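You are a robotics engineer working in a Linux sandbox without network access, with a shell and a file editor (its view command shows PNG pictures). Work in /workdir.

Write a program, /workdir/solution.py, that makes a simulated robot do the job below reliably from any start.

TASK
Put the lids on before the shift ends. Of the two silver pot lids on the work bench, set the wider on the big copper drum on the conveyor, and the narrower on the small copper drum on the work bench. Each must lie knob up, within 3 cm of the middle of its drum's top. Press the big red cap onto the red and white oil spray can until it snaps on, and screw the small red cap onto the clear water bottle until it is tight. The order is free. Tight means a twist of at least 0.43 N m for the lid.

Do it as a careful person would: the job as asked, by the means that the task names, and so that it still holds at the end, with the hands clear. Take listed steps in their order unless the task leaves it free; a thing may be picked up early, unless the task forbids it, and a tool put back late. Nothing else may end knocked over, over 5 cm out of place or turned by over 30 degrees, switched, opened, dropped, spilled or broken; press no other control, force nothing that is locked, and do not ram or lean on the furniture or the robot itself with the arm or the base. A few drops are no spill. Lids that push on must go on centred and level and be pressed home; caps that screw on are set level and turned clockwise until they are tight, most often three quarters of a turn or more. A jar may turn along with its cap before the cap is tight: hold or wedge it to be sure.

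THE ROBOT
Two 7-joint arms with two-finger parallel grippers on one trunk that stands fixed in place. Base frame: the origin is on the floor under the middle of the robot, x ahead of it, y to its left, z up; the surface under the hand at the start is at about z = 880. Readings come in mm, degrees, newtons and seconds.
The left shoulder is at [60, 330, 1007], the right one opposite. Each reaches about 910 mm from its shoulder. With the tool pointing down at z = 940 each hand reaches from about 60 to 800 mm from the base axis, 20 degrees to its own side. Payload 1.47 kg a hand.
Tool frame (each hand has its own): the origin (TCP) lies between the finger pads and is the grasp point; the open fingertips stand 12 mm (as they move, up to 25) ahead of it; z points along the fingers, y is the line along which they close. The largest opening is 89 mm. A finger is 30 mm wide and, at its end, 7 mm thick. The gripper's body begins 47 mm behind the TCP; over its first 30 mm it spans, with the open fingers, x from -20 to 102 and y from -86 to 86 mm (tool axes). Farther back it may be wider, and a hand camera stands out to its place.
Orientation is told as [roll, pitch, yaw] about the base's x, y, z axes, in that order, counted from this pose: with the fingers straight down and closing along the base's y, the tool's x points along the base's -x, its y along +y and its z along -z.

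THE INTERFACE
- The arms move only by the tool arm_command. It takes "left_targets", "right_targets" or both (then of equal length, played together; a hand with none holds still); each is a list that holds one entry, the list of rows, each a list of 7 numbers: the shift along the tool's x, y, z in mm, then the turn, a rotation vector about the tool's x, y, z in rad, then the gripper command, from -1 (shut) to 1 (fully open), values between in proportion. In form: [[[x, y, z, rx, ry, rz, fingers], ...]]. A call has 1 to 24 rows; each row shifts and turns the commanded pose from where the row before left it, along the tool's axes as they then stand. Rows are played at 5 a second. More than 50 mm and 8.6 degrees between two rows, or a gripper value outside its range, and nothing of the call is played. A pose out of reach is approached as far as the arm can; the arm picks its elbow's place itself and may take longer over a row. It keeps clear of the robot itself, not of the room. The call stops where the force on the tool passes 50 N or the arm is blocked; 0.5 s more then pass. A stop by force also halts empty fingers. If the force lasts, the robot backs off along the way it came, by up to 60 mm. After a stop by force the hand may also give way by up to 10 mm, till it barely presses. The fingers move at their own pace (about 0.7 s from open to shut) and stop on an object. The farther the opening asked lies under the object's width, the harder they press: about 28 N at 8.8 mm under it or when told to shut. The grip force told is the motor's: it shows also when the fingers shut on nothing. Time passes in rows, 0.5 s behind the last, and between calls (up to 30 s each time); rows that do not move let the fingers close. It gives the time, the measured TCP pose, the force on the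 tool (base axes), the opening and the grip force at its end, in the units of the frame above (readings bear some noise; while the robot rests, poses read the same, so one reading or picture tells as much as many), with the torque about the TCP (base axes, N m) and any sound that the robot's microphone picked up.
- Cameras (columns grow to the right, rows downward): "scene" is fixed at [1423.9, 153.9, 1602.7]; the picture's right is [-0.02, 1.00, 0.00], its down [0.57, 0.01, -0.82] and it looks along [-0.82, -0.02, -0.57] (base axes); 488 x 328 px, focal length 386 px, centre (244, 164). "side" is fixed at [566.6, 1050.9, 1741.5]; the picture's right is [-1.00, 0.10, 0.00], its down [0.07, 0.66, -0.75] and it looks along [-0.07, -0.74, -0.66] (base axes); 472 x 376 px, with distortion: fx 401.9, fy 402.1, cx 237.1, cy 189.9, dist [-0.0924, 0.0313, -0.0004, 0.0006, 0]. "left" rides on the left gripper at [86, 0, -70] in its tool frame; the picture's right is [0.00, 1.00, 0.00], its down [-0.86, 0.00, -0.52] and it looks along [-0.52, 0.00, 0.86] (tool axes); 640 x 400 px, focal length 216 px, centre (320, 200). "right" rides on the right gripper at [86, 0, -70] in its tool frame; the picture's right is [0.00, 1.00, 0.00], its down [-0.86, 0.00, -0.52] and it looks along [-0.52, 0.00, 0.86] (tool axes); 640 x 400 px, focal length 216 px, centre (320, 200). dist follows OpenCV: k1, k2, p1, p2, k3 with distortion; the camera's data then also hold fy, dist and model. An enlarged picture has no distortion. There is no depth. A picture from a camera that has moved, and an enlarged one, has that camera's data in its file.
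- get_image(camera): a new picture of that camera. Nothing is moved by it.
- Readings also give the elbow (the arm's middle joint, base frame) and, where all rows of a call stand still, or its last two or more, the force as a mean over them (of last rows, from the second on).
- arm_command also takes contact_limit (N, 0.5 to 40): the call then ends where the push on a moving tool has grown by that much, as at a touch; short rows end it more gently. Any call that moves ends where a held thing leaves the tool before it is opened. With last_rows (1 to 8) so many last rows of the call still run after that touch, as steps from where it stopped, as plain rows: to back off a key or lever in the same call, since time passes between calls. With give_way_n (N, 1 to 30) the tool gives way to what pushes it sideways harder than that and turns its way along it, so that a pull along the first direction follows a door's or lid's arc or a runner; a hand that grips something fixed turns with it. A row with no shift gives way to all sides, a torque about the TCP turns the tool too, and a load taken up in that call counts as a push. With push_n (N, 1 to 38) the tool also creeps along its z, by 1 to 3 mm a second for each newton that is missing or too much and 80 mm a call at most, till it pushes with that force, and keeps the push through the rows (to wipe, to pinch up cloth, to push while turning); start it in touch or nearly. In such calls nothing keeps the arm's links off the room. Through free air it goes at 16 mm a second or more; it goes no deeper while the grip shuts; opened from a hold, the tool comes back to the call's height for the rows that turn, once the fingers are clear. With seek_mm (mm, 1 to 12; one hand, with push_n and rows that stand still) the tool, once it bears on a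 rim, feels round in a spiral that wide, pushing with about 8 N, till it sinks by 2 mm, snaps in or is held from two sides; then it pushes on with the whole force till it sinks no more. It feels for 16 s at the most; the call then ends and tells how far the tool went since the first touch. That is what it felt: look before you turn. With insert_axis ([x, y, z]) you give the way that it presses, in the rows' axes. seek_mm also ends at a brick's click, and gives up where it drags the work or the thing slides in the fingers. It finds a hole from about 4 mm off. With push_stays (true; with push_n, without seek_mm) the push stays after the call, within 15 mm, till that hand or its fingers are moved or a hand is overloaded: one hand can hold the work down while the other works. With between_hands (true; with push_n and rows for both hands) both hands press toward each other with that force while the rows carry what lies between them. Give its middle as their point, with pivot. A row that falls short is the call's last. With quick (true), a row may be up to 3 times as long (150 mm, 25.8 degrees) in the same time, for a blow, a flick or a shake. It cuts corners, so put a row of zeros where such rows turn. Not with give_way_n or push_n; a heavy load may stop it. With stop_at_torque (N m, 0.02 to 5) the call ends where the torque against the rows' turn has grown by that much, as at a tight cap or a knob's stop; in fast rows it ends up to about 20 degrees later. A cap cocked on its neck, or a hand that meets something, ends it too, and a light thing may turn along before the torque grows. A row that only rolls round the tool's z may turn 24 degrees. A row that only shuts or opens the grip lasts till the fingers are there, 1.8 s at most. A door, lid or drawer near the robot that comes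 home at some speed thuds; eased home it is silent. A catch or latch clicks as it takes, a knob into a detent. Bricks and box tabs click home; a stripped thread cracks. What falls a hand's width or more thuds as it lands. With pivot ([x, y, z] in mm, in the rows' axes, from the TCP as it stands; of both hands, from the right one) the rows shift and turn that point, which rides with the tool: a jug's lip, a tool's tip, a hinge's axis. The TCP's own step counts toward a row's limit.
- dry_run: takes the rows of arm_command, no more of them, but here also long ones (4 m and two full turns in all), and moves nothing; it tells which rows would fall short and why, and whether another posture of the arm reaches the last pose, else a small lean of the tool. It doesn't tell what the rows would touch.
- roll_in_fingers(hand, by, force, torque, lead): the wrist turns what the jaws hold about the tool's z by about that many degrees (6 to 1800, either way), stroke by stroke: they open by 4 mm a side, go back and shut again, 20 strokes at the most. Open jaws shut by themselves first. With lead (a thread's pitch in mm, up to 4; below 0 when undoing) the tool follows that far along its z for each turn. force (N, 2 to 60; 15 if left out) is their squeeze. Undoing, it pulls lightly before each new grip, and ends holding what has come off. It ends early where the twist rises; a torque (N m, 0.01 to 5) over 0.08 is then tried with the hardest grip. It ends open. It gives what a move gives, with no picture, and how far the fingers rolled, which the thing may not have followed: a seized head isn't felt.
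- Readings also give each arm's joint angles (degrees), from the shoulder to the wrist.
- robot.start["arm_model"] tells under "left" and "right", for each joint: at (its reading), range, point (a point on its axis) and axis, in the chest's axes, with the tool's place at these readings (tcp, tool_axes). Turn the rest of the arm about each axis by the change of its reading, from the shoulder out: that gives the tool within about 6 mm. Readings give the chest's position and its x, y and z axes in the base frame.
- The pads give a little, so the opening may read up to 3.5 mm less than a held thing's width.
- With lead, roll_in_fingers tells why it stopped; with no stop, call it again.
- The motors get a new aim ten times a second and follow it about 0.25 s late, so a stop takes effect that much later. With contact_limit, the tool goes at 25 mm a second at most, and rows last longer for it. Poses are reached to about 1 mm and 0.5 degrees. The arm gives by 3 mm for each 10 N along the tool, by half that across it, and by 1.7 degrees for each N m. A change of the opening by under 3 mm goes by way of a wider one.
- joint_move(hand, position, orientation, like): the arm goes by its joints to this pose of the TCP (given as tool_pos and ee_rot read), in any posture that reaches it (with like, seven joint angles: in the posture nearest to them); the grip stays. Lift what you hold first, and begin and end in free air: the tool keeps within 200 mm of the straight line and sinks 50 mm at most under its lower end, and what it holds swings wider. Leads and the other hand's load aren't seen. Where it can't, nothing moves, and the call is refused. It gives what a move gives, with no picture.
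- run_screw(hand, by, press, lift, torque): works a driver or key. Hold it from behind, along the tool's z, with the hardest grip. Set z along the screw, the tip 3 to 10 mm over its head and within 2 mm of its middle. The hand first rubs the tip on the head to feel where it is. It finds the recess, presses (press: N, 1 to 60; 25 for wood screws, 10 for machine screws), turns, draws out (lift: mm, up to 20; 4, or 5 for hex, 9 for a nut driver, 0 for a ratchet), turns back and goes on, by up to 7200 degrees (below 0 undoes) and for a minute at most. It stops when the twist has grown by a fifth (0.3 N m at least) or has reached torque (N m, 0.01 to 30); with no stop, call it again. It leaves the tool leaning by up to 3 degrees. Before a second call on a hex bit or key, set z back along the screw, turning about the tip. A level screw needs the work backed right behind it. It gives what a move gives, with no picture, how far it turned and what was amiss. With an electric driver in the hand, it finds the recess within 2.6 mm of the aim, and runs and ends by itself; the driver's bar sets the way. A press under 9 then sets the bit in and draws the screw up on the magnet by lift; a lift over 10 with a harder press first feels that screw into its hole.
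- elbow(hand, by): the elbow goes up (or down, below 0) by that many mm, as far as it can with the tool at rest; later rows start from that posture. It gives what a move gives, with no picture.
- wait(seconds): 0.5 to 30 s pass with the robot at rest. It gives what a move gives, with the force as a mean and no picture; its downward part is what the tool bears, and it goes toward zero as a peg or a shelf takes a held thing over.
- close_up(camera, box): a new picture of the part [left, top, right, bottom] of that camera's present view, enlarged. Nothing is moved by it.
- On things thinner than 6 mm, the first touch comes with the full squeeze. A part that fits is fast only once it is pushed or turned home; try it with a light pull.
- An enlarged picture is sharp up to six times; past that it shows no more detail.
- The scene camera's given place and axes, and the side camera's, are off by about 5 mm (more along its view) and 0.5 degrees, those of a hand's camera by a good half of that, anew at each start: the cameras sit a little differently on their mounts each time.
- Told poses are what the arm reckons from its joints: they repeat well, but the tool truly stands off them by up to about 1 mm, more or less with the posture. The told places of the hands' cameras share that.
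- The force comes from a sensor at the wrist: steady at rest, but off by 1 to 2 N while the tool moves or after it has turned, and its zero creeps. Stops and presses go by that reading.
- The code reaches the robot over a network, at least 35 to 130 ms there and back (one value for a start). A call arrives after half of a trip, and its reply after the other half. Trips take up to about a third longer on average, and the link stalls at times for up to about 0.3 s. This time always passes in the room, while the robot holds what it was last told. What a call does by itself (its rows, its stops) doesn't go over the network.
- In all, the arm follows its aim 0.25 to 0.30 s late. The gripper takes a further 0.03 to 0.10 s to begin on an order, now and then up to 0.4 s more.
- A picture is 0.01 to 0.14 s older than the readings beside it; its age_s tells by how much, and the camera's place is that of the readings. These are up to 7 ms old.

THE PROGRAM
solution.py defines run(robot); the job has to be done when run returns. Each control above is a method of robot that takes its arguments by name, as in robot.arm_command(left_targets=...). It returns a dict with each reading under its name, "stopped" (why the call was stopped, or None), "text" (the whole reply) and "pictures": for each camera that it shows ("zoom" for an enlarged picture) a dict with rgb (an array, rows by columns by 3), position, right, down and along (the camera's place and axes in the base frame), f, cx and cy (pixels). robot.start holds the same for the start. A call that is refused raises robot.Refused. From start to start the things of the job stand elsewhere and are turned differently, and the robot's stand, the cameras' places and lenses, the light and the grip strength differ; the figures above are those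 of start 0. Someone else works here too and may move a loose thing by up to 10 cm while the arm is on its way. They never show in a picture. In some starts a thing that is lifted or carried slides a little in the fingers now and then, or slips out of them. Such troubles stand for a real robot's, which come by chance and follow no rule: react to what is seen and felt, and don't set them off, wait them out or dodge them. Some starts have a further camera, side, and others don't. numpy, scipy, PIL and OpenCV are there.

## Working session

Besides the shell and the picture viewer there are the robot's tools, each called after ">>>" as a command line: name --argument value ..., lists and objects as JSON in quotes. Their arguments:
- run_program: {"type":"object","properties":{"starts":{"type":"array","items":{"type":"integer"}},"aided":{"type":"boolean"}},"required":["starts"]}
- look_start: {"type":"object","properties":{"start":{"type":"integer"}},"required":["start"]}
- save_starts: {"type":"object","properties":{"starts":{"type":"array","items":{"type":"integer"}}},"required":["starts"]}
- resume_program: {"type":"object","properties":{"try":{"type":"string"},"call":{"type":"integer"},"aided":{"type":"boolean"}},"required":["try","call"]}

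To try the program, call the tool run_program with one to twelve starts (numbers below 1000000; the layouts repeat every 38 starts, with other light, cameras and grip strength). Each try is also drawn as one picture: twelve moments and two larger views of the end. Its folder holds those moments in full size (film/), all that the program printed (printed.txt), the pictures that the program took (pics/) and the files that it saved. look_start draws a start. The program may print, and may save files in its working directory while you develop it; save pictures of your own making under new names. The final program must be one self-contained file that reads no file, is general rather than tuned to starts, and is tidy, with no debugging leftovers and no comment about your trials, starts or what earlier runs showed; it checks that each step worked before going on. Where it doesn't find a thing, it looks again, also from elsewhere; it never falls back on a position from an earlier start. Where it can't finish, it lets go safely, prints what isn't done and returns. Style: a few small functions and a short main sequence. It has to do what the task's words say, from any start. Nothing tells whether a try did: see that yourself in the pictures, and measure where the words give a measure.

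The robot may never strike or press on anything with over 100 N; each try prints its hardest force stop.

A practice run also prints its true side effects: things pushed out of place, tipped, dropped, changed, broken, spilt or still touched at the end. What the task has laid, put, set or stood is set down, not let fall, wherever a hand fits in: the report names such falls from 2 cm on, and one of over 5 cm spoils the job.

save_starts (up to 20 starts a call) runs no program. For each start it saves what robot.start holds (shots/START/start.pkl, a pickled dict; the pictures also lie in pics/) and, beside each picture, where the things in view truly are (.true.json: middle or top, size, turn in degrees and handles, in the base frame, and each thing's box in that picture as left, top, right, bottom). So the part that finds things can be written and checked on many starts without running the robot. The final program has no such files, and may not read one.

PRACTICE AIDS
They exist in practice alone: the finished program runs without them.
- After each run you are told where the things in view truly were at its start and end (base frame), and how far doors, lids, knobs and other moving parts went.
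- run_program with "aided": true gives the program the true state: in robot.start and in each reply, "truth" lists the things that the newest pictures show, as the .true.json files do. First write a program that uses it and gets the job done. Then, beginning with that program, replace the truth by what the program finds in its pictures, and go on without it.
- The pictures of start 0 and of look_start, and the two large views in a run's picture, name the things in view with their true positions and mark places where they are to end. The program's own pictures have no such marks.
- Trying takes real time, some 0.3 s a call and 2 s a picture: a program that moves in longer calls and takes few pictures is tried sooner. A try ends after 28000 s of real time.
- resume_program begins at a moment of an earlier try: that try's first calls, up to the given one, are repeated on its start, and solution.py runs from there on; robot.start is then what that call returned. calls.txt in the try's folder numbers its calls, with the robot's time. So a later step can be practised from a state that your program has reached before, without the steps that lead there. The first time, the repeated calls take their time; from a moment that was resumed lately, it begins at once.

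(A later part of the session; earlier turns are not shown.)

```bash
cd /workdir/dev; cat src/6steps.py src/7main.py stub.py log.py
```

```text
# ---------------------------------------------------------------- handling

def from_above(pose, rise=55):
    """The way down to a pose: from where the camera looks down on it, by way of a pose over it."""
    return [shifted(pose, rise, 60), shifted(pose, rise), pose]


def upright(arm, point):
    """The poses at a point in which the fingers point straight down."""
    return [np.r_[point, arm.bearing(point) + turn, 90] for turn in range(-135, 136, 15)]


def travel(way):
    for pose in way.route:
        if np.abs(pose - way.arm.pose()).max() > 3:
            way.arm.move(pose)


def retire(arm):
    """Let go, and take the arm to its ready pose."""
    if arm.opening < WIDE_OPEN:
        arm.open()
    arm.back_out()
    if np.abs(arm.pose() - arm.ready).max() > 10:
        way = plan(arm, [[arm.ready]]) or plan(arm, [[arm.ready]], margin=0, tries=600)
        if not way:
            raise Trouble(f'the {arm.side} arm finds no way back')
        travel(way)
        arm.cell.call('elbow', hand=arm.side, by=200)


def arrive(way, thing):
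    """Run a plan's route and look again; return its poses, shifted to where the thing is now."""
    cell = way.arm.cell
    before = {t: t.foot for t in cell.loose()}
    travel(way)
    survey(cell)
    measure(way.arm, thing)
    for t, foot in before.items():
        if t.foot is not None and np.linalg.norm(t.foot - foot) > 15:
            raise Trouble(f'the {t.name} is not where it was')
    return way.work + np.r_[thing.foot - before[thing], 0, 0]


def choose(cell, options, touched, **terms):
    """The best plan of either arm for options(arm), once nothing stands in its way."""
    for _ in range(3):
        movable = [t for t in (cell.can, cell.bottle) if t not in touched]
        plans = [plan(arm, options(arm), touched, movable=movable, **terms) for arm in cell.arms]
        best = max(filter(None, plans), key=lambda way: way.score, default=None)
        if not best:
            break
        if not best.blockers:
            return best
        move_aside(cell, best.blockers[0], best.sweep)
    raise Trouble(f'there is no clear way to the {touched[0].name}')


def take(way, thing):
    look, over, grasp = arrive(way, thing)[:3]
    way.arm.reach_in(over, grasp)
    way.arm.grip(thing)
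    way.arm.way_out = [over]
    way.arm.back_out()


def plan_carry(arm, options, touched=()):
    way = plan(arm, options, touched) or plan(arm, options, touched, margin=3, tries=600)
    if not way:
        raise Trouble(f'there is no clear way for the {arm.load.name}')
    return way


def set_down(arm, over, pose):
    """Lower the load from over the pose till it stands, and let go of it."""
    thing = arm.load
    arm.way_out = [over]
    if abs(arm.touch_down(pose)) > 20:
        raise Trouble(f'the {thing.name} finds no footing')
    arm.open()
    thing.foot = pose[:3] - thing.grip_height * UP


def relocate(cell, thing, spots):
    """Carry a thing to one of the spots, without turning it."""
    def options(arm):
        poses = upright(arm, thing.foot + thing.grip_height * UP)
        return [from_above(p) + from_above(np.r_[spot[:2], p[2:]], 30)[1:]
                for p in poses for spot in spots]

    way = choose(cell, options, [thing], load=thing, tries=400)
    take(way, thing)
    home = thing.foot if thing.home is None else thing.home
    thing.home = home
    travel(plan_carry(way.arm, [way.work[-2:]]))
    set_down(way.arm, *way.work[-2:])
    thing.home = home if np.linalg.norm(thing.foot - home) > 35 else None
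    retire(way.arm)


def free_spots(cell, thing, sweep):
    """Spots among the things on the bench where a thing stands clear of them and of the sweep."""
    others = np.vstack([t.solids() for t in cell.loose() if t is not thing])
    spots = np.c_[RANDOM.dirichlet([0.3] * len(cell.bench), 400) @ cell.bench, [BENCH] * 400]
    sweep = sweep[sweep[:, 2] < BENCH + thing.height + 120]
    room = np.array([min(gaps(thing.solids(s), others).min(),
                         gaps(thing.solids(s), sweep).min(initial=99), 70) for s in spots])
    merit = np.where(room > 30, room - np.linalg.norm(spots - thing.foot, axis=1) / 12, -np.inf)
    if not np.isfinite(merit.max()):
        raise Trouble(f'there is no free spot for the {thing.name}')
    return spots[[i for i in np.argsort(-merit)[:8] if np.isfinite(merit[i])]]


def move_aside(cell, thing, sweep):
    relocate(cell, thing, free_spots(cell, thing, sweep))


def put_back(cell):
    """Return what was moved aside to where it stood."""
    for thing in cell.can, cell.bottle:
        if thing.home is not None:
            find(cell, thing)
            relocate(cell, thing, [thing.home])


# ---------------------------------------------------------------- the caps

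def bring_cap(cell, cap, vessel, seat):
    """Take a cap and lower it onto its vessel, till its foot is seat mm over the bench."""
    def goals(arm):
        return upright(arm, vessel.foot + (seat + cap.grip_height) * UP)

    def options(arm):
        return [from_above(p, 70) + [np.r_[q[:2], BENCH + 340, q[3:]] for q in (p, goal)]
                for p, goal in zip(upright(arm, cap.foot + cap.grip_height * UP), goals(arm))]

    way = choose(cell, options, [cap], load=cap)
    arm = way.arm
    take(way, cap)
    in_hand(arm)
    way = plan_carry(arm, [from_above(goal, 60) for goal in goals(arm)], [vessel])
    goal = arrive(way, vessel)[-1]
    goal[:3] -= in_hand(arm) + cap.grip_height * UP
    arm.move(shifted(goal, 50))
    arm.way_out = from_above(goal, 60)[:2]
    turns = np.arange(13) * 2.4
    for aside in np.c_[np.cos(turns), np.sin(turns)] * np.sqrt(turns)[:, None] * cap.radius / 36:
        aim = goal + np.r_[aside, 0, 0, 0]
        high = arm.touch_down(aim, early=19)
        print('   seat', aside, high)
        if high < 2.5:
            return arm, aim
        arm.move(shifted(aim, 21))
    raise Trouble(f'the {cap.name} does not slip onto the {vessel.name}')


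def press_big_cap(cell):
    cap, can = cell.big_cap, cell.can
    find(cell, cap, can)
    arm, seated = bring_cap(cell, cap, can, 131)
    arm.move(shifted(seated, -25), step=2, contact_limit=18)
    arm.move(shifted(arm.pose(), 1))
    arm.open()
    arm.back_out()
    cell.things.remove(cap)
    can.grip_height = 134
    measure(arm, can)
    retire(arm)


def seat_small_cap(cell):
    cap, bottle = cell.small_cap, cell.bottle
    find(cell, cap, bottle)
    arm, seated = bring_cap(cell, cap, bottle, 228)
    arm.open()
    arm.back_out()
    cell.things.remove(cap)
    bottle.width, bottle.grip_height = 35, 244
    measure(arm, bottle)
    retire(arm)


def tighten_small_cap(cell):
    cap, bottle = cell.small_cap, cell.bottle

    def holds(arm):
        poses = [shifted(np.r_[bottle.foot + 130 * UP, arm.bearing(bottle.foot) + turn, 6], back=4)
                 for turn in range(-100, 101, 10)]
        return [[shifted(p, 130, 85), shifted(p, 0, 85), p] for p in poses]

    find(cell, bottle)
    way = choose(cell, holds, [bottle], margin=15, tries=300)
    holder, turner = way.arm, cell.other(way.arm)
    holder.reach_in(*arrive(way, bottle)[1:])
    holder.opening = 0
    holder.play(np.zeros((2, 6)))
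    poses = upright(turner, bottle.foot + (228 + cap.grip_height - 1) * UP)[5:-5]
    way = plan(turner, [from_above(p) for p in poses], [bottle], margin=0, tries=300)
    turner.reach_in(*arrive(way, bottle)[1:])
    turner.grip(cap)
    turner.load = None
    for _ in range(2):
        reply = cell.call('roll_in_fingers', hand=turner.side, by=720, lead=3, torque=0.6)
        if reply['stopped']:
            break
    turner.open()
    turner.back_out()
    measure(turner, bottle)
    retire(turner)
    retire(holder)


# ---------------------------------------------------------------- the pot lids

def lay_lid(cell, lid, drum, pitches):
    def goals(arm, pitch):
        top = drum.foot + (drum.height + lid.grip_height) * UP
        if pitch == 90:
            return upright(arm, top)
        return [shifted(np.r_[top, arm.bearing(top), pitch], back=np.clip(arm.distance(top) - 884, 0, 15))]

    def options(arm):
        knob = lid.foot + lid.grip_height * UP
        out = []
        for pitch in pitches:
            for turn in range(-75, 76, 15):
                p = np.r_[knob, arm.bearing(knob) + turn, pitch]
                ends = goals(arm, pitch)
                end = min(ends, key=lambda e: abs(e[3] - p[3]))
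                out.append([shifted(p, 120, 30), shifted(p, 80, 0 if pitch == 90 else 20), p, shifted(p, 180, 20),
                            shifted(end, 40, 10), end])
        return out

    find(cell, lid, drum)
    way = choose(cell, options, [lid, drum], load=lid, margin=15, tries=300)
    arm = way.arm
    take(way, lid)
    survey(cell)
    way = plan_carry(arm, [[shifted(end, 40, 10), end] for end in goals(arm, way.work[0, 4])], [drum])
    travel(way)
    survey(cell)
    set_down(arm, *way.work)
    arm.way_out.insert(0, shifted(way.work[-1], 110, 60))
    arm.back_out()
    measure(arm, lid)
    retire(arm)


# ---------------------------------------------------------------- the job

def recover(cell):
    for arm in sorted(cell.arms, key=lambda arm: -arm.pose()[2]):
        if arm.load:
            arm.back_out()
            pose = np.r_[arm.load.foot + arm.load.grip_height * UP, arm.pose()[3:]]
            way = plan_carry(arm, [[shifted(pose, 60), pose]])
            travel(way)
            set_down(arm, *way.work)
        retire(arm)


def attempt(cell, step, tries=4):
    for _ in range(tries):
        try:
            recover(cell)
            step(cell)
            return True
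        except Trouble as trouble:
            print('Trouble:', trouble)
    return False


def run(robot):
    cell = Cell(robot)
    look_around(cell)
    steps = {
        'press the big cap onto the spray can': press_big_cap,
        'set the small cap on the bottle': seat_small_cap,
        'screw the small cap tight': tighten_small_cap,
        'lay the wide lid on the big drum': lambda c: lay_lid(c, c.wide_lid, c.big_drum, (22, 26, 32, 38)),
        'put back what was moved aside': put_back,
        'lay the narrow lid on the small drum': lambda c: lay_lid(c, c.narrow_lid, c.small_drum, (90,)),
    }
    for name, step in steps.items():
        print('==', name)
        if not attempt(cell, step):
            print('Not done:', name)
    recover(cell)
# ---- aided stand-in for vision
NAMES={'metal lid':'wide lid','small pot lid':'narrow lid','drum small top':'small drum','second copper drum top':'big drum','penetrating oil can':'spray can','rinse water bottle':'bottle'}
def truths(reply):
    out={}
    for t in reply.get('truth',[]):
        n=NAMES.get(t['name']) or (t['name']=='lid' and ('big cap' if max(t['size'])>55 else 'small cap'))
        if n: out[n]=t
    return out
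def absorb(cell,reply):
    T=truths(reply)
    for t in cell.things:
        if t.name in T and t not in [a.load for a in cell.arms]:
            d=T[t.name]; new=np.r_[d.get('centre',d.get('top'))[:2],880 if 'drum' in t.name else d['foot_top_z'][0]]
            if t.foot is not None and np.linalg.norm(new-t.foot)>3 or d.get('tilt',0)>2: print('   TRUTH',t.name,t.foot,'->',new,d.get('tilt'))
            t.foot=new
def shoot(cell,cam):
    r=cell.call('get_image',camera=cam); absorb(cell,r); return r['pictures'][cam]
def zoom(cell,cam,p,X,R):
    d=X-p['position']; z=d@p['along']; u,v=p['cx']+p['f']*(d@p['right'])/z,p['cy']+p['f']*(d@p['down'])/z
    h=R*p['f']/z*np.linalg.norm(d)/z; H,W=p['rgb'].shape[:2]
    if z>0 and 0<u<W and 0<v<H: cell.call('close_up',camera=cam,box=[max(0,int(u-h)),max(0,int(v-h)),min(W,int(u+h)),min(H,int(v+h))])
def survey(cell):
    cell.tag='survey'
    for cam in cell.robot.start['pictures']: shoot(cell,cam)
def find(cell,*things): survey(cell)
def measure(arm,thing):
    cell=arm.cell; cell.tag='measure '+thing.name; cell.call('wait',seconds=0.5)
    p=shoot(cell,arm.side); zoom(cell,arm.side,p,thing.foot+UP*{'bottle':222,'spray can':130}.get(thing.name,thing.height/2),thing.radius*1.25+12)
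def in_hand(arm):
    cell=arm.cell; cell.tag='held '+arm.load.name
    r=cell.call('close_up',camera=arm.side,box=[320-110,190,320+110,350]); d=truths(r).get(arm.load.name)
    off=np.r_[d['centre'][:2],d['foot_top_z'][0]]-arm.pose()[:3]; print('   in hand',off@arm.frame()[:3,:3],d['tilt'])
    return off
def look_around(cell):
    absorb(cell,cell.robot.start); cell.tag='around'
    for arm in cell.arms:
        pose=arm.pose()
        if pose[2]<1200: arm.move(np.r_[pose[:2],1250,pose[3:]])
    for arm in cell.arms:
        for x,y,h in((400,280,-90),(450,330,0),(380,430,95)):
            arm.move(np.array([x,y*arm.sign,1280,h*arm.sign,90.])); cell.call('wait',seconds=0.5); shoot(cell,arm.side)
        cell.call('elbow',hand=arm.side,by=200)
    survey(cell)
    cell.bench=np.array([t.foot[:2] for t in cell.things[1:]])
# ---- logging and recording (development only)
import pickle,time as _time
np.set_printoptions(precision=1,suppress=True,linewidth=220)
_call=Cell.call; _rec=[]
def _logged(self,name,**a):
    r=_call(self,name,**a)
    if name in('get_image','close_up'):
        p=dict(r['pictures']['zoom' if name=='close_up' else a['camera']]); p['rgb']=cv2.imencode('.png',p['rgb'])[1]
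        _rec.append(dict(cam=a['camera'],zoom=name=='close_up',pic=p,tag=getattr(self,'tag',''),truth=r.get('truth'),
            now={k:v for k,v in self.now.items() if k not in('pictures','truth','text')},
            arms={m.side:(m.opening,m.load and m.load.name,m.mount.copy()) for m in self.arms},feet={t.name:t.foot for t in self.things}))
    elif name!='wait':
        h=a.get('hand') or ('left' if 'left_targets' in a else 'right'); arm=self.arms[h=='right']
        extra=[l for l in r['text'].split('\n') if not l.startswith(('left_','right_','chest','time_s','stopped')) and 'joints allow' not in l and l!=r['stopped']]
        if name=='elbow': extra=''
        print(f"  [{r['time_s']}] {name[:3]} {h[0]} {arm.pose()} F{np.round(r.get(h+'_mean force',r[h+'_contact_force']),1)} Mz{r[h+'_ft_torque'][2]} gap {r[h+'_finger_gap']} q{np.round(r[h+'_joint angles']).astype(int)}",{k:v for k,v in a.items() if 'targets' not in k and k!='hand'} or '',(r['stopped'] or '')[:70],extra or '')
    return r
Cell.call=_logged
_plan=plan
def plan(arm,options,touched=(),*a,**k):
    w=_plan(arm,options,touched,*a,**k); print('  plan',arm.side,[t.name for t in touched],w and (round(w.score),[b.name for b in w.blockers])); return w
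_run=run
def run(robot):
    t=_time.time()
    try: _run(robot)
    finally:
        s=dict(robot.start); pickle.dump((s,_rec),open('rec.pkl','wb')); print('real',round(_time.time()-t))
```

```bash
cd /workdir/dev; for f in lib.py t9.py t10.py t12.py rv.py m.py summ.py; do echo "### $f"; cat $f; done; ls ../runs; ls ../runs/012_start7 ../runs/013*; du -sh ../runs; df -h /workdir | tail -1
```

```text
### lib.py
import sys,time,pickle,glob; sys.path.insert(0,'/workdir/dev')
for _f in sorted(glob.glob('/workdir/dev/src/*.py')): exec(compile(open(_f).read(),_f,'exec'))
from mont import mont
np.set_printoptions(precision=2,suppress=True,linewidth=220)
NAMES={'metal lid':'wide lid','small pot lid':'narrow lid','drum small top':'small drum','second copper drum top':'big drum','penetrating oil can':'spray can','rinse water bottle':'bottle'}
def truths(L):
    out={}
    for t in L or []:
        n=NAMES.get(t['name']) or (t['name']=='lid' and ('big cap' if max(t['size'])>55 else 'small cap'))
        if n: out[n]=np.r_[t.get('centre',t.get('top'))[:2],880 if 'drum' in n else t['foot_top_z'][0]]
    return out
class R0:
    Refused=KeyError
    def __init__(s,start): s.start=start; s.pics=dict(start['pictures'])
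    def get_image(s,camera): return {'pictures':s.pics}
    def close_up(s,camera,box): return {'pictures':{'zoom':s.pics[camera]}}
def load(run):
    s,rec=pickle.load(open(f'/workdir/runs/{run}/rec.pkl','rb')); return Cell(R0(s)),rec
def view(cell,r):
    cell.now.update(r['now'])
    for a in cell.arms:
        a.opening=r['arms'][a.side][0]; a.load=next((t for t in cell.things if t.name==r['arms'][a.side][1]),None)
    cell.robot.pics[r['cam']]=dict(r['pic'],rgb=cv2.imdecode(r['pic']['rgb'],1)); return View(cell,r['cam'],[0] if r['zoom'] else None)

def shot(s):
    import json
    d=pickle.load(open(f'/workdir/shots/{s}/start.pkl','rb')); T={}
    for f in glob.glob(f'/workdir/shots/{s}/pics/*.true.json'): T.update(truths(json.load(open(f))['things']))
    if 'big cap' in T: T.setdefault('small cap',T['big cap']+[220,-110,0])
    elif 'small cap' in T: T['big cap']=T['small cap']-[220,-110,0]
    return Cell(R0(d)),T
### t9.py
from lib import *
from summ import S
from multiprocessing import Pool
cv2.setNumThreads(1)
x,y=np.meshgrid(np.arange(130,1080,10.),np.arange(-700,900,10.)); G=np.float32(np.c_[x.ravel(),y.ravel(),0*x.ravel()+880])
def one(s):
    cell,T=shot(s); vs=[View(cell,c) for c in sys.argv[1].split(',')]; o=f'{s:3d}'; left=np.ones(len(G),bool)
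    for t in cell.things:
        sc=likeness(t,vs,G)*((G[:,0]<820)|(t.name=='big drum'))
        for u in cell.things:
            if u.foot is not None: sc[np.linalg.norm(G-u.foot,axis=1)<0.8*(u.radius+t.radius)]=0
        b=G[sc.argmax()]; t.foot=b; sec=sc[np.linalg.norm(G-b,axis=1)>40].max()
        e=np.linalg.norm(b-T[t.name]) if t.name in T else -1
        o+=f" | {sc.max():.2f} {sec:.2f} {e:3.0f}{'!' if e>20 else ' '}"
    return o
t=time.time(); print([t.name for t in shot(0)[0].things])
with Pool(2) as p: print('\n'.join(p.map(one,S)))
print(time.time()-t)
### t10.py
from lib import *
x,y=np.meshgrid(np.arange(130,1080,10.),np.arange(-700,900,10.)); G=np.float32(np.c_[x.ravel(),y.ravel(),0*x.ravel()+880])
ims=[]
def crop(v,f,h,txt):
    e=v.eye-f-h/2*UP; e/=np.linalg.norm(e); r=np.cross(UP,e); r/=np.linalg.norm(r); u=np.cross(e,r)
    a,b=np.meshgrid(np.arange(-80,80,1.),np.arange(130,-130,-1.)); im=sample(v.picture['rgb'],v.pixels(f+h/2*UP+a[...,None]*r+b[...,None]*u))[...,::-1].copy()
    cv2.putText(im,txt,(2,12),0,0.4,(0,255,255),1); return im
for s,k in((0,7),(7,7),(17,7),(11,7),(37,7),(19,7),(1,5),(3,5),(10,5),(29,5),(30,5),(16,4),(17,4),(18,4),(21,4),(35,4)):
    cell,T=shot(s); vs=[View(cell,c) for c in('scene','left','right')]; t=cell.things[k]; sc=likeness(t,vs,G)
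    for n,f in T.items():
        if k!=4: sc[np.linalg.norm(G-f,axis=1)<50]=0
    b=G[sc.argmax()]; print(s,t.name,b,b-T.get('big cap',0)+[330,80,880],sc.max(),T.get(t.name))
    if s in(18,): b=T[t.name]
    ims+=[crop(v,b,t.height,f'{s} {t.name}') for v in vs]
cv2.imwrite('v.jpg',mont(ims,12),[1,93])
### t12.py
from lib import *
ims=[]
def draw(v,edges,f,txt,size=330):
    px=np.vstack([v.pixels(outline(v.eye,f[None],e.profile,e.arc,48))[0] for e in edges]); c=(px.min(0)+px.max(0))/2; k=size/(1.2*np.ptp(px,axis=0).max())
    M=np.float32([[k,0,size/2-k*c[0]],[0,k,size/2-k*c[1]]]); im=cv2.warpAffine(v.picture['rgb'][...,::-1].copy(),M,(size,size),flags=cv2.INTER_CUBIC)
    for p in (px-c)*k+size/2: cv2.circle(im,tuple(int(a) for a in np.round(p*16)),12,(0,255,0),-1,cv2.LINE_AA,4)
    cv2.putText(im,txt,(2,12),0,0.4,(0,255,255),1); return im
if __name__=='__main__':
 for run in sys.argv[1].split(','):
    cell,rec=load(run); by={t.name:t for t in cell.things}
    for i,r in enumerate(rec):
        if not r['zoom'] or not eval(sys.argv[2],dict(r,i=i)): continue
        kind,name=r['tag'].split(' ',1); T=truths(r['truth']); v=view(cell,r); t=by[name]
        cap={'bottle':'small cap','spray can':'big cap'}.get(name)
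        if cap and cap not in r['feet']: t=by[cap]; T.setdefault(cap,T[name]+UP*(225 if name=='bottle' else 130))
        if t.name not in T: continue
        t0=time.time(); f,sc=fit(t.edges,v,T[t.name]+[3,-2,0],[12,12,12] if kind=='held' else [22,22,0]); R=cell.arms[r['cam']=='right'].frame()[:3,:3]
        f3,sc3=fit(t.edges,v,f,[6,6,10])
        print(run,i,r['cam'],kind,t.name,(f-T[t.name])@R,round(sc,2),'3D',(f3-T[t.name])@R,round(sc3,2),round(time.time()-t0,2))
        ims.append(draw(v,t.edges,f3,f'{run[4:]} {i} {sc:.2f}'))
 cv2.imwrite('v.jpg',mont(ims[:24],6),[1,93])
### rv.py
# rv.py rec.pkl out cols scale filter-expr
import sys,pickle,cv2,numpy as np
sys.path.insert(0,'/workdir/dev')
from mont import mont
ims=[]
for f in sys.argv[1].split(','):
  s,rec=pickle.load(open(f'/workdir/runs/{f}/rec.pkl','rb'))
  for i,r in enumerate(rec):
    if eval(sys.argv[4],dict(r,i=i)):
        im=cv2.imdecode(r['pic']['rgb'],1)[...,::-1]; h=int(sys.argv[3]); sc=h/im.shape[0]
        im=cv2.resize(im,None,fx=sc,fy=sc,interpolation=cv2.INTER_AREA); cv2.putText(im,f"{f[4:]} {i} {r['cam']} {r['tag']}",(3,14),0,0.45,(0,255,255),1); ims.append(im)
cv2.imwrite('/workdir/dev/v.jpg',mont(ims,int(sys.argv[2])),[1,92]); print(len(ims))
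### m.py
#!/usr/bin/env python3
# usage: m.py out cols scale files...
import sys,cv2,numpy as np,os
sys.path.insert(0,'/workdir/dev')
from mont import mont
out,cols,sc=sys.argv[1],int(sys.argv[2]),float(sys.argv[3])
ims=[]
for f in sys.argv[4:]:
    im=cv2.imread(f); im=cv2.resize(im,None,fx=sc,fy=sc,interpolation=cv2.INTER_AREA if sc<1 else cv2.INTER_CUBIC)
    cv2.putText(im,os.path.basename(f)[:-4],(3,14),0,0.45,(0,255,255),1); ims.append(im)
cv2.imwrite(out,mont(ims,cols),[1,92])
### summ.py
import json,glob,pickle,os,numpy as np
def truth(s):
    out={}
    for f in glob.glob(f'/workdir/shots/{s}/pics/*.true.json'):
        for t in json.load(open(f))['things']:
            n=t['name']
            if n=='lid': n='bigcap' if t['size'][0]>50 else 'smallcap'
            out[n]=t
    return out
S=sorted(int(x) for x in os.listdir('/workdir/shots'))
if __name__=='__main__':
  names=set()
  for s in S: names|=set(truth(s))
  for n in sorted(names):
    print(n)
    for s in S:
        t=truth(s).get(n)
        if t: print('  ',s,t.get('centre',t.get('top')),t['size'],t.get('tilt'),t.get('foot_top_z'))
        else: print('  ',s,None)
  for s in S:
    d=pickle.load(open(f'/workdir/shots/{s}/start.pkl','rb'))
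    print(s,d['left_tool_pos'],d['left_ee_rot'],d['right_tool_pos'],d['right_ee_rot'],d['chest position'],[ (k,p['rgb'].shape[:2],p['f'],p['position'].round().tolist()) for k,p in d['pictures'].items() if k in('scene','side')], d['pictures']['left']['f'],d['pictures']['left']['rgb'].shape)
003_start0
004_start0
005_start0
006_start0
007_start0
008_start0
009_start2
010_start2
011_start2
012_start0
012_start12
012_start7
013_start7
../runs/012_start7:
calls.txt
film
film.png
pics
printed.txt
rec.pkl
solution.py

../runs/013_start7:
calls.txt
film
film.png
pics
printed.txt
solution.py
279M	../runs
/dev/vda        252G  1.8G   80G   3% /
```

View /workdir/start0/pics/000_scene.png

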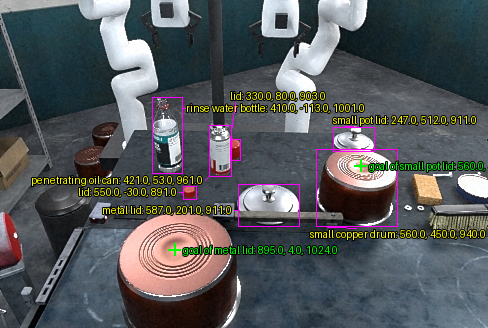

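View /workdir/start0/pics/000_side.png

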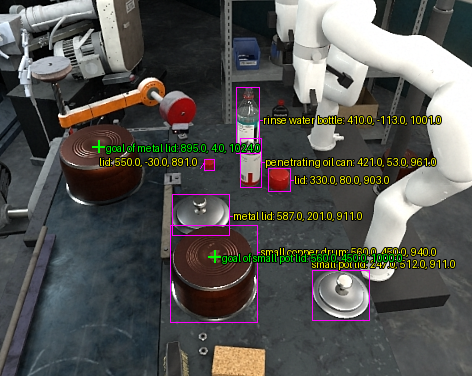

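```bash
cd /workdir/runs/012_start7; cut -c1-200 printed.txt | head -150
```

```text
  [3.2] arm l [ 399.7  280.2 1280.6  -90.1   89.9] F[-0.3 -0.5 -0.1] Mz0.0 gap 88.7 q[ 15 -11  -6  74  -1 116 -81]   
  [7.7] arm l [ 449.   330.5 1280.8    0.3   89.9] F[-0.6 -0.5 -0.1] Mz0.0 gap 88.7 q[  6  -2  -6  64   0 117   0]   
  [12.3] arm l [ 380.5  429.9 1279.9   95.2   90.1] F[-0.4 -0.4 -0.2] Mz0.01 gap 88.7 q[ -6 -13  -8  76  -2 116  80]   
  [14.5] elb l [ 380.2  429.5 1280.    95.2   90.1] F[-0.6 -0.4  0.1] Mz0.0 gap 88.7 q[ -6 -13  -8  76  -2 116  80] {'by': 200}  
  [17.9] arm r [ 400.  -280.  1279.7   89.9   89.9] F[-0.7 -0.2  0.3] Mz0.01 gap 88.7 q[ 47 -13 -29  74  -7 117 -74]   
  [22.4] arm r [ 450.5 -330.8 1280.3   -0.1   89.8] F[-1.2 -0.8  0.6] Mz0.0 gap 88.7 q[ 33  -2 -32  64  -1 117   1]   
  [27.0] arm r [ 379.4 -429.6 1280.2  -94.8   90.1] F[-0.8  0.   0.4] Mz0.01 gap 88.7 q[ 23 -15 -29  76  -8 118  86]   
  [29.2] elb r [ 379.5 -429.8 1280.2  -94.7   90.1] F[-0.6  0.   0.3] Mz0.0 gap 88.7 q[ 23 -15 -29  76  -8 118  86] {'by': 200}  
== press the big cap onto the spray can
  plan left ['big cap'] (33, [])
  plan right ['big cap'] (35, [])
  [35.0] arm r [ 401.9 -296.2 1137.3   29.2   86.3] F[-1.3 -0.3  0.4] Mz0.0 gap 88.7 q[ 56 -36 -34 115 -18  92  -4]   
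  [39.9] arm r [ 389.9 -127.9  983.4  172.8   90.2] F[0.1 0.  0.2] Mz0.01 gap 88.7 q[ 104  -38  -59  129  -33   76 -112]   
  [42.6] arm r [ 329.4 -120.9  984.5  173.2   90.2] F[ 0.1 -0.2  0.1] Mz0.0 gap 88.7 q[ 100  -44  -49  137  -33   77 -105]   
  [46.3] arm r [ 329.6 -119.2  914.   173.2   89.8] F[ 0.1 -0.1  0.1] Mz0.0 gap 88.7 q[ 101  -40  -58  144  -37   65 -105] {'contact_limit': 5}  
  [47.7] arm r [ 329.9 -119.5  913.9  172.7   89.9] F[ 0.1 -0.1  0.2] Mz0.0 gap 65.3 q[ 101  -40  -57  145  -37   65 -104]   
  [49.1] arm r [ 330.2 -120.3  983.5  173.2   90. ] F[-0.1  0.  -0.3] Mz-0.01 gap 65.3 q[ 100  -43  -50  137  -32   77 -106]   
   in hand [-0.8  0.4 33.5] 0
  plan right ['spray can'] (54, [])
  [51.2] arm r [ 281.4 -158.2 1107.7  173.2   90. ] F[0.5 0.1 0. ] Mz0.01 gap 65.3 q[  96  -50  -33  125  -25  100 -104]   
  [52.2] arm r [ 276.4  -98.4 1107.6  177.5   90.1] F[ 0.3 -0.4  0. ] Mz0.0 gap 64.9 q[ 102  -41  -35  121  -22   94 -105]   
  [53.4] arm r [ 271.6  -38.5 1107.   182.4   89.9] F[ 0.2 -0.1  0. ] Mz0.02 gap 64.9 q[ 109  -32  -39  115  -19   90 -109]   
   in hand [-1.2  0.6 34.1] 0
  [56.3] arm r [ 211.7  -39.4 1094.5  182.4   89.9] F[ 0.1 -0.2  0.1] Mz0.0 gap 64.9 q[ 109  -36  -32  122  -18   90 -100]   
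  [58.4] arm r [ 211.6  -39.  1064.8  181.9   89.9] F[ 0.1  0.4 -0.2] Mz0.0 gap 64.9 q[ 108  -37  -33  127  -19   85 -100] {'contact_limit': 4}  
  [61.6] arm r [ 211.9  -39.2 1045.   182.4   89.9] F[ 0.2 -0.2  0.8] Mz0.0 gap 64.9 q[ 107  -37  -33  131  -19   82 -100] {'contact_limit': 3} stopped in row 13 (right hand): the force on the tool ch
   seat [0. 0.] -0.09999999999990905
  [63.8] arm r [ 212.1  -39.2 1044.   182.4   89.9] F[0.1 0.1 0.4] Mz-0.01 gap 64.9 q[ 106  -37  -33  131  -19   82 -100] {'contact_limit': 18} stopped in row 8 (right hand): the force on the tool cha
  [64.6] arm r [ 211.8  -39.5 1044.3  182.4   90. ] F[-0.3  0.  -1.8] Mz0.0 gap 64.9 q[ 107  -37  -33  131  -19   82 -100]   
  [65.7] arm r [ 211.7  -39.3 1045.4  182.4   90. ] F[-0.1  0.  -0.5] Mz-0.01 gap 88.7 q[ 107  -37  -33  131  -19   82 -100]   
  [66.9] arm r [ 211.3  -39.9 1104.6  182.5   90.2] F[-0.1  0.   0. ] Mz0.0 gap 88.7 q[ 106  -35  -30  121  -17   91 -102]   
  [68.3] arm r [ 273.4  -37.7 1105.1  182.    89.8] F[ 0.  -0.1  0. ] Mz0.0 gap 88.7 q[ 107  -31  -39  115  -18   90 -110]   
  plan right [] (73, [])
  [70.9] arm r [ 256.2  -59.4 1159.9  182.    89.9] F[0.1 0.  0. ] Mz0.0 gap 88.7 q[ 107  -33  -34  108  -18  100 -108]   
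  [75.8] arm r [ 305.6 -248.8 1239.3   38.7   81.4] F[-1.2 -0.1  0.3] Mz-0.01 gap 88.7 q[ 56 -42 -18 105 -13 106  -2]   
  [80.4] arm r [ 380.9 -429.3 1280.   -94.9   90.1] F[-0.7 -0.7  0.2] Mz0.0 gap 88.7 q[ 16 -14 -24  76  -6 117  85]   
  [81.4] elb r [ 380.9 -429.2 1279.7  -94.7   90.1] F[-1.  -0.3  0.1] Mz0.01 gap 88.7 q[ 16 -14 -24  76  -7 117  84] {'by': 200}  
== set the small cap on the bottle
  plan left ['small cap'] None
  plan right ['small cap'] (71, [])
  [84.5] arm r [ 490.9 -345.6 1135.9  -91.9   87.6] F[-0.8 -0.7  0.6] Mz0.01 gap 88.7 q[ 19  -8 -18  97  -5  91  93]   
  [86.7] arm r [ 550.2 -169.9  982.7  -93.2   90. ] F[-0.6  0.1  0.5] Mz0.0 gap 88.7 q[ 26   8  -8 104   1  67 110]   
  [87.5] arm r [ 553.9 -170.5  975.9  -93.7   90.1] F[-0.9 -0.3  0.7] Mz0.0 gap 88.7 q[ 26   9  -8 105   1  66 110]   
  [90.3] arm r [ 550.4 -230.1  976.5  -93.3   89.9] F[-1.1 -0.1  0.6] Mz0.01 gap 88.7 q[ 22   6 -11 109   1  66 104]   
  [94.0] arm r [ 550.3 -229.6  905.3  -93.7   90. ] F[-0.1  0.1 -0.1] Mz0.0 gap 88.7 q[ 21  10 -10 115   2  55 104] {'contact_limit': 5}  
  [95.8] arm r [ 550.3 -229.8  905.6  -93.7   90. ] F[0.1 0.1 0. ] Mz0.0 gap 34.0 q[ 21  10 -10 115   2  55 104]   
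  [97.3] arm r [ 549.  -230.4  976.5  -93.2   90.2] F[ 0.1  0.  -0.6] Mz-0.01 gap 34.0 q[ 21   5 -10 110   1  65 104]   
   in hand [-0.3  0.2 25.5] 1
  plan right ['bottle'] (81, [])
  [99.9] arm r [ 451.4 -249.9 1177.1  -93.2   90. ] F[-0.1  0.2 -0.4] Mz-0.01 gap 34.0 q[ 28 -12 -13  94  -3  97 107]   
  [101.5] arm r [ 303.9 -199.3 1197.5 -103.    90.1] F[-0.2  0.   0. ] Mz0.0 gap 34.0 q[ 29 -32  -1 108   0 104 132]   
  [103.0] arm r [ 214.6 -138.2 1194.6  -93.6   90.1] F[ 0.3  0.  -0.2] Mz0.0 gap 34.0 q[ 33 -38   9 111   6 107 136]   
   in hand [-0.3 -0.1 21. ] 0
  [105.9] arm r [ 210.4 -198.4 1177.9  -93.6   90.2] F[-0.4  0.4 -0.4] Mz-0.01 gap 34.0 q[ 33 -47   3 119   3 108 130]   
  [107.9] arm r [ 211.1 -198.5 1148.2  -94.1   89.8] F[ 0.3 -0.2  0.2] Mz-0.01 gap 34.0 q[ 33 -50   4 125   3 104 130] {'contact_limit': 4}  
  [111.1] arm r [ 211.  -198.4 1128.2  -93.7   90.1] F[-0.2  0.6  0.1] Mz0.01 gap 34.0 q[ 33 -52   4 130   3 102 130] {'contact_limit': 3} stopped in row 13 (right hand): the force on the tool changed
   seat [0. 0.] -0.7999999999999545
  [112.3] arm r [ 211.2 -198.6 1128.2  -93.6   90. ] F[-0. -0. -0.] Mz0.01 gap 88.4 q[ 33 -52   4 130   3 102 130]   
  [113.7] arm r [ 211.2 -198.4 1188.7  -94.2   90.2] F[-0.1  0.  -0.5] Mz0.0 gap 88.4 q[ 32 -46   4 116   3 109 130]   
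  [115.2] arm r [ 214.2 -138.2 1189.   -93.7   89.8] F[-0.1 -0.2 -0.1] Mz0.01 gap 88.4 q[ 32 -39  10 112   6 106 135]   
  plan right [] (85, [])
  [118.6] arm r [ 313.9 -306.7 1242.3  -95.5   90.4] F[0.8 0.1 0.2] Mz0.0 gap 88.4 q[ 29 -32 -13  98  -7 114 111]   
  [120.3] arm r [ 378.7 -430.  1280.9  -95.3   90.1] F[0.  0.2 0.2] Mz0.0 gap 88.4 q[ 29 -16 -33  76 -10 118  88]   
  [121.2] elb r [ 378.8 -429.9 1280.3  -95.3   90. ] F[ 0.   0.  -0.1] Mz0.0 gap 88.4 q[ 29 -16 -32  76 -10 118  88] {'by': 200}  
== screw the small cap tight
  plan left ['bottle'] (-32, ['spray can'])
  plan right ['bottle'] None
  plan left ['spray can'] None
  plan right ['spray can'] (48, [])
  [128.0] arm r [ 297.1 -266.5 1213.1   -1.3   89.9] F[-0.6 -0.4  0.3] Mz0.0 gap 88.4 q[ 55 -40 -19 106 -13 112  37]   
  [131.4] arm r [ 216.2  -99.7 1146.2   91.9   89.8] F[0.  0.1 0.2] Mz0.0 gap 88.4 q[ 88 -39 -19 119 -12  99 -20]   
  [132.7] arm r [ 214.2 -101.2 1069.6   92.1   90. ] F[ 0.5 -0.1  0.3] Mz0.01 gap 88.4 q[ 88 -44 -21 134 -14  88 -19]   
  [135.6] arm r [ 213.5  -40.7 1069.    91.8   90.1] F[ 0.   0.2 -0.2] Mz0.0 gap 88.4 q[ 90 -32 -21 127 -11  83 -18]   
  [138.6] arm r [ 213.2  -41.  1013.4   92.3   89.8] F[-0.3  0.1  0. ] Mz0.0 gap 88.4 q[ 90 -33 -23 136 -12  74 -18] {'contact_limit': 5}  
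  [140.4] arm r [ 213.1  -41.2 1014.2   92.3   89.8] F[-0.4  0.   0.6] Mz-0.01 gap 68.3 q[ 90 -33 -23 137 -12  74 -18]   
  [141.7] arm r [ 213.1  -41.5 1068.6   92.3   90. ] F[ 0.6 -0.1 -3.2] Mz0.0 gap 68.3 q[ 91 -32 -22 128 -12  83 -18]   
  plan right [] (85, [])
  [143.5] arm r [ 342.8 -112.8 1067.3   89.8   90. ] F[-0.2  0.3 -2.7] Mz0.0 gap 68.3 q[ 85 -31 -36 123 -18  84 -35]   
  [145.9] arm r [ 499.6 -201.8 1044.6   91.7   90.1] F[-0.2  0.3 -2.7] Mz0.0 gap 65.6 q[ 93 -14 -70 108 -14  77 -64]   
  [147.3] arm r [ 499.3 -200.2 1028.6   92.2   90.3] F[ 0.   0.  -3.1] Mz-0.01 gap 65.6 q[ 93 -14 -70 111 -14  74 -64] {'contact_limit': 4}  
  [149.5] arm r [ 499.2 -200.4 1018.6   92.2   90. ] F[ 0.1  0.4 -3. ] Mz0.0 gap 65.6 q[ 93 -13 -71 112 -13  73 -65] {'contact_limit': 3} stopped in row 8 (right hand): the force on the tool changed b
  [150.5] arm r [ 499.3 -200.3 1018.7   92.2   90. ] F[-0.   0.1 -0.6] Mz0.0 gap 88.7 q[ 93 -13 -71 112 -13  73 -65]   
  [151.6] arm r [ 498.9 -200.7 1044.6   92.2   89.9] F[ 0.1  0.  -0.2] Mz0.0 gap 88.7 q[ 92 -14 -69 109 -13  77 -65]   
  plan right [] (76, [])
  [153.6] arm r [ 499.  -201.3 1204.6   92.2   89.9] F[-0.2  0.1 -0.1] Mz0.01 gap 88.7 q[ 85   9 -77  74   9 104 -82]   
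  [157.9] arm r [ 420.4 -366.  1277.7  -30.4   94.9] F[0.  0.7 0.8] Mz0.0 gap 88.7 q[ 70  -9 -66  65  -6 122  32]   
  [160.6] arm r [ 380.1 -430.5 1280.2  -94.7   89.9] F[0.2 0.2 0.1] Mz0.0 gap 88.7 q[ 47 -20 -43  75 -15 119  93]   
  [161.7] elb r [ 380.1 -430.2 1280.2  -94.8   89.9] F[ 0.   0.3 -0.1] Mz0.01 gap 88.7 q[ 34 -17 -36  75 -11 118  89] {'by': 200}  
  plan left ['bottle'] (69, [])
  plan right ['bottle'] (69, [])
  [167.1] arm r [ 434.3 -259.7 1295.1   32.4   91.7] F[-0.4 -0.1  0.6] Mz-0.01 gap 88.7 q[ 47   2 -38  57   0 123 -23]   
  [171.7] arm r [ 279.7 -253.2 1252.4  140.9    5.7] F[ 0.   1.9 -0.6] Mz0.22 gap 88.7 q[ 95 -73 -62 112  27 106 -73]   
  [173.2] arm r [ 281.3 -253.8 1139.4  141.4    6. ] F[-0.1  1.4 -0.4] Mz0.18 gap 88.7 q[ 91 -79 -72 123  15 104 -83]   
   TRUTH spray can [ 499.4 -200.7  880. ] -> [ 499. -206.  880.] 0
  [176.6] arm r [ 280.2 -253.5 1009.8  141.1    5.8] F[-0.1  1.7 -0.5] Mz0.19 gap 88.7 q[ 89 -83 -87 130   1 102 -94]   
  [180.6] arm r [ 213.6 -200.1 1009.7  141.1    6. ] F[ 0.2  0.2 -0.3] Mz0.05 gap 88.7 q[ 83 -84 -85 147   2  91 -93] {'contact_limit': 5}  
  [182.4] arm r [ 214.2 -200.3 1010.1  141.     5.8] F[0.2 0.1 2.2] Mz0.07 gap 71.1 q[ 83 -84 -85 146   2  91 -93]   
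  plan left ['bottle'] (78, [])
  [186.3] arm l [ 354.    22.1 1253.1   12.6   89.4] F[-0.3 -0.5 -0.3] Mz0.0 gap 88.7 q[ 21   2  26  66  -1 112  60]   
  [189.1] arm l [ 153.  -183.7 1187.1  -14.    90. ] F[-0.1 -0.6 -0.6] Mz-0.01 gap 88.7 q[ 51  21  43  58 -15 106  74]   
  [191.9] arm l [ 210.3 -196.8 1188.   -14.1   90.1] F[-0.9 -0.5  0.1] Mz0.0 gap 88.7 q[ 54  30  40  44 -20 112  69]   
  [195.0] arm l [ 212.1 -197.2 1133.1  -14.    89.7] F[ 0.1 -0.1  0.1] Mz-0.01 gap 88.7 q[ 44  21  41  67 -14  96  68] {'contact_limit': 5}  
  [196.7] arm l [ 212.2 -197.1 1132.6  -13.9   89.7] F[-0.2 -0.3  0.2] Mz0.02 gap 34.0 q[ 44  21  41  67 -14  96  68]   
  [222.8] rol l [ 211.5 -196.9 1130.3  -42.5   89.5] F[-0.3  0.1  0.3] Mz0.0 gap 51.7 q[ 47  20  37  69 -12  95  38] {'by': 720, 'lead': 3, 'torque': 0.6} the twist at the wrist rose to the torque ask
  [224.0] arm l [ 211.5 -196.8 1130.3  -42.5   89.5] F[-0.2  0.2  0.3] Mz0.01 gap 88.4 q[ 47  20  37  69 -12  95  38]   
  [225.8] arm l [ 211.  -196.7 1187.4  -14.1   90. ] F[-0.3  0.3  0.5] Mz0.0 gap 88.4 q[ 57  27  32  46 -15 109  67]   
  [227.0] arm l [ 153.5 -183.3 1187.   -14.2   89.7] F[-0.3  0.2  0. ] Mz-0.01 gap 88.4 q[ 56  19  34  59 -11 105  72]   
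  plan left [] (81, [])
  [231.0] arm l [ 301.1   21.9 1267.2   30.2   95.3] F[-0.1  0.4  0.1] Mz0.01 gap 88.4 q[ 31  -2  16  68   6 116  80]   
  [234.4] arm l [ 380.3  430.7 1280.7   95.2   89.9] F[0.1 0.2 0.4] Mz0.0 gap 88.4 q[  3 -13 -15  76  -4 117  82]   
  [235.3] elb l [ 380.3  430.2 1280.7   95.1   89.9] F[0.1 0.1 0.7] Mz0.01 gap 88.4 q[  3 -13 -15  76  -4 117  82] {'by': 200}  
  [236.4] arm r [ 214.3 -200.1 1009.3  141.     6. ] F[0.4 0.5 0.8] Mz0.06 gap 88.7 q[ 83 -84 -85 146   2  91 -93]   
  [238.0] arm r [ 279.9 -253.  1010.1  141.4    6. ] F[ 0.5  0.3 -0.3] Mz0.08 gap 88.7 q[ 89 -83 -87 130   0 102 -94]   
  [240.0] arm r [ 281.2 -253.9 1140.6  141.4    6.4] F[ 0.3  0.1 -0.1] Mz0.04 gap 88.7 q[ 91 -78 -72 123  16 105 -83]   
  plan right [] (75, [])
  [241.2] arm r [ 271.6 -256.6 1160.   141.4    6.3] F[ 0.4  0.3 -0.2] Mz0.07 gap 88.7 q[ 90 -78 -69 123  18 105 -81]   
  [245.2] arm r [ 345.7 -320.6 1242.    41.9   57. ] F[ 0.6 -1.3  0.2] Mz0.11 gap 88.7 q[ 29 -54 -20 120  -1  83 -30]   
  [250.0] arm r [ 379.5 -430.2 1280.1  -95.1   90.1] F[ 0.4 -1.7  0.5] Mz0.01 gap 88.7 q[-16 -13  -1  76   0 116  78]   
  [251.0] elb r [ 379.4 -429.8 1280.1  -94.9   90.1] F[ 0.6 -1.6  0.5] Mz0.01 gap 88.7 q[-16 -13  -1  76   0 116  78] {'by': 200}  
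== lay the wide lid on the big drum
  plan left ['wide lid', 'big drum'] None
  plan right ['wide lid', 'big drum'] (-32, ['bottle'])
  plan left ['bottle'] (71, [])
  plan right ['bottle'] (82, [])
  [256.9] arm r [ 270.9 -249.7 1237.6  -91.7   93. ] F[ 0.7 -1.8  0.3] Mz0.02 gap 88.7 q[-10 -39  12 103  12 115  96]   
  [258.5] arm r [ 214.6 -136.7 1179.3  -93.5   90. ] F[ 0.9 -2.2  0.8] Mz0.0 gap 88.7 q[-10 -50  27 113  22 112 111]   
  [261.5] arm r [ 211.1 -196.7 1178.9  -93.4   90.2] F[ 0.5 -1.6  0.4] Mz0.0 gap 88.7 q[ -8 -53  19 117  17 113 104]   
  [264.4] arm r [ 211.2 -196.9 1124.1  -93.9   89.9] F[0.1 0.  0. ] Mz0.01 gap 88.7 q[ -7 -59  21 129  18 107 103] {'contact_limit': 5}  
  [265.8] arm r [ 211.1 -197.  1124.1  -93.9   89.9] F[-0.3 -0.   0.2] Mz0.01 gap 34.3 q[ -7 -59  21 129  18 107 103]   
  [267.0] arm r [ 211.5 -197.2 1178.7  -93.9   90. ] F[ 0.1 -0.3 -6.9] Mz0.01 gap 34.3 q[ -9 -53  19 117  17 114 104]   
  plan right [] (89, [])
  [268.0] arm r [ 221.1 -176.8 1165.9  -93.5   89.8] F[ 0.1  0.1 -6.6] Mz0.01 gap 34.3 q[ -9 -52  23 119  19 110 106]   
  [268.8] arm r [ 232.2 -157.1 1154.3  -93.5   90. ] F[-0.3 -0.2 -6.6] Mz0.01 gap 34.3 q[-10 -51  26 119  21 108 107]   
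  [270.2] arm r [ 232.4 -157.3 1140.   -93.4   90.1] F[ 0.   0.2 -6.7] Mz0.0 gap 34.3 q[ -9 -52  26 122  21 106 107] {'contact_limit': 4}  
  [272.7] arm r [ 232.2 -157.4 1124.8  -93.4   90.3] F[ 0.  -0.1 -6.3] Mz0.0 gap 34.3 q[ -9 -54  26 125  22 104 106] {'contact_limit': 3} stopped in row 9 (right hand): the force on the tool changed b
  [274.0] arm r [ 232.3 -157.2 1124.7  -93.6   90. ] F[ 0.  -0.  -1.3] Mz0.0 gap 88.7 q[ -9 -53  27 125  22 104 107]   
  [275.0] arm r [ 231.6 -158.  1154.   -93.6   90. ] F[ 0.5  0.  -0.3] Mz0.01 gap 88.7 q[-10 -51  26 119  21 108 107]   
  plan right [] (85, [])
  [276.0] arm r [ 229.7 -159.9 1160.   -93.6   90.1] F[-0.1 -0.1 -0.4] Mz-0.01 gap 88.7 q[-10 -51  25 118  20 109 107]   
  [278.6] arm r [ 314.9 -289.7 1233.2  -91.4   87.5] F[ 0.1 -0.2 -0.1] Mz0.0 gap 88.7 q[-14 -33  13 100   5 112  91]   
  [280.6] arm r [ 380.6 -430.5 1280.   -95.1   89.9] F[-0.1  0.1 -0.5] Mz0.0 gap 88.7 q[-19 -13   1  76   0 116  77]   
  [281.5] elb r [ 380.3 -430.  1280.2  -95.    89.9] F[-0.3 -0.1 -0.4] Mz0.0 gap 88.7 q[-19 -13   1  76   0 116  77] {'by': 200}  
  plan left ['wide lid', 'big drum'] None
  plan right ['wide lid', 'big drum'] (61, [])
  [284.8] arm r [ 337.3 -341.8 1191.1  -74.5   55.4] F[ 0.2 -0.5  0.6] Mz0.0 gap 88.7 q[ -9 -42  21 120 -21  94  80]   
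  [288.0] arm r [ 472.3   -3.1 1057.8  -24.8   22.1] F[ 0.  -0.4  1.5] Mz0.04 gap 88.7 q[-42 -17  97 119 -60  62 114]   
  [291.0] arm r [ 481.9   -9.6 1014.5  -24.6   21.9] F[ 0.4 -0.3  0.9] Mz0.01 gap 88.7 q[-50 -23 102 122 -59  55 117]   
  [295.8] arm r [500.3 -17.7 935.4 -24.5  22. ] F[0.  0.1 0.2] Mz0.0 gap 88.7 q[-62 -34 111 124 -57  43 124] {'contact_limit': 5}  
  [297.8] arm r [499.9 -18.  935.6 -24.4  21.9] F[0.1 0.2 0.2] Mz-0.06 gap 37.1 q[-62 -34 110 124 -57  43 124]   
  [299.4] arm r [ 482.    -8.7 1014.9  -24.4   22. ] F[ 0.   0.5 -3.4] Mz-0.05 gap 37.1 q[-50 -22 102 122 -59  55 117]   
```

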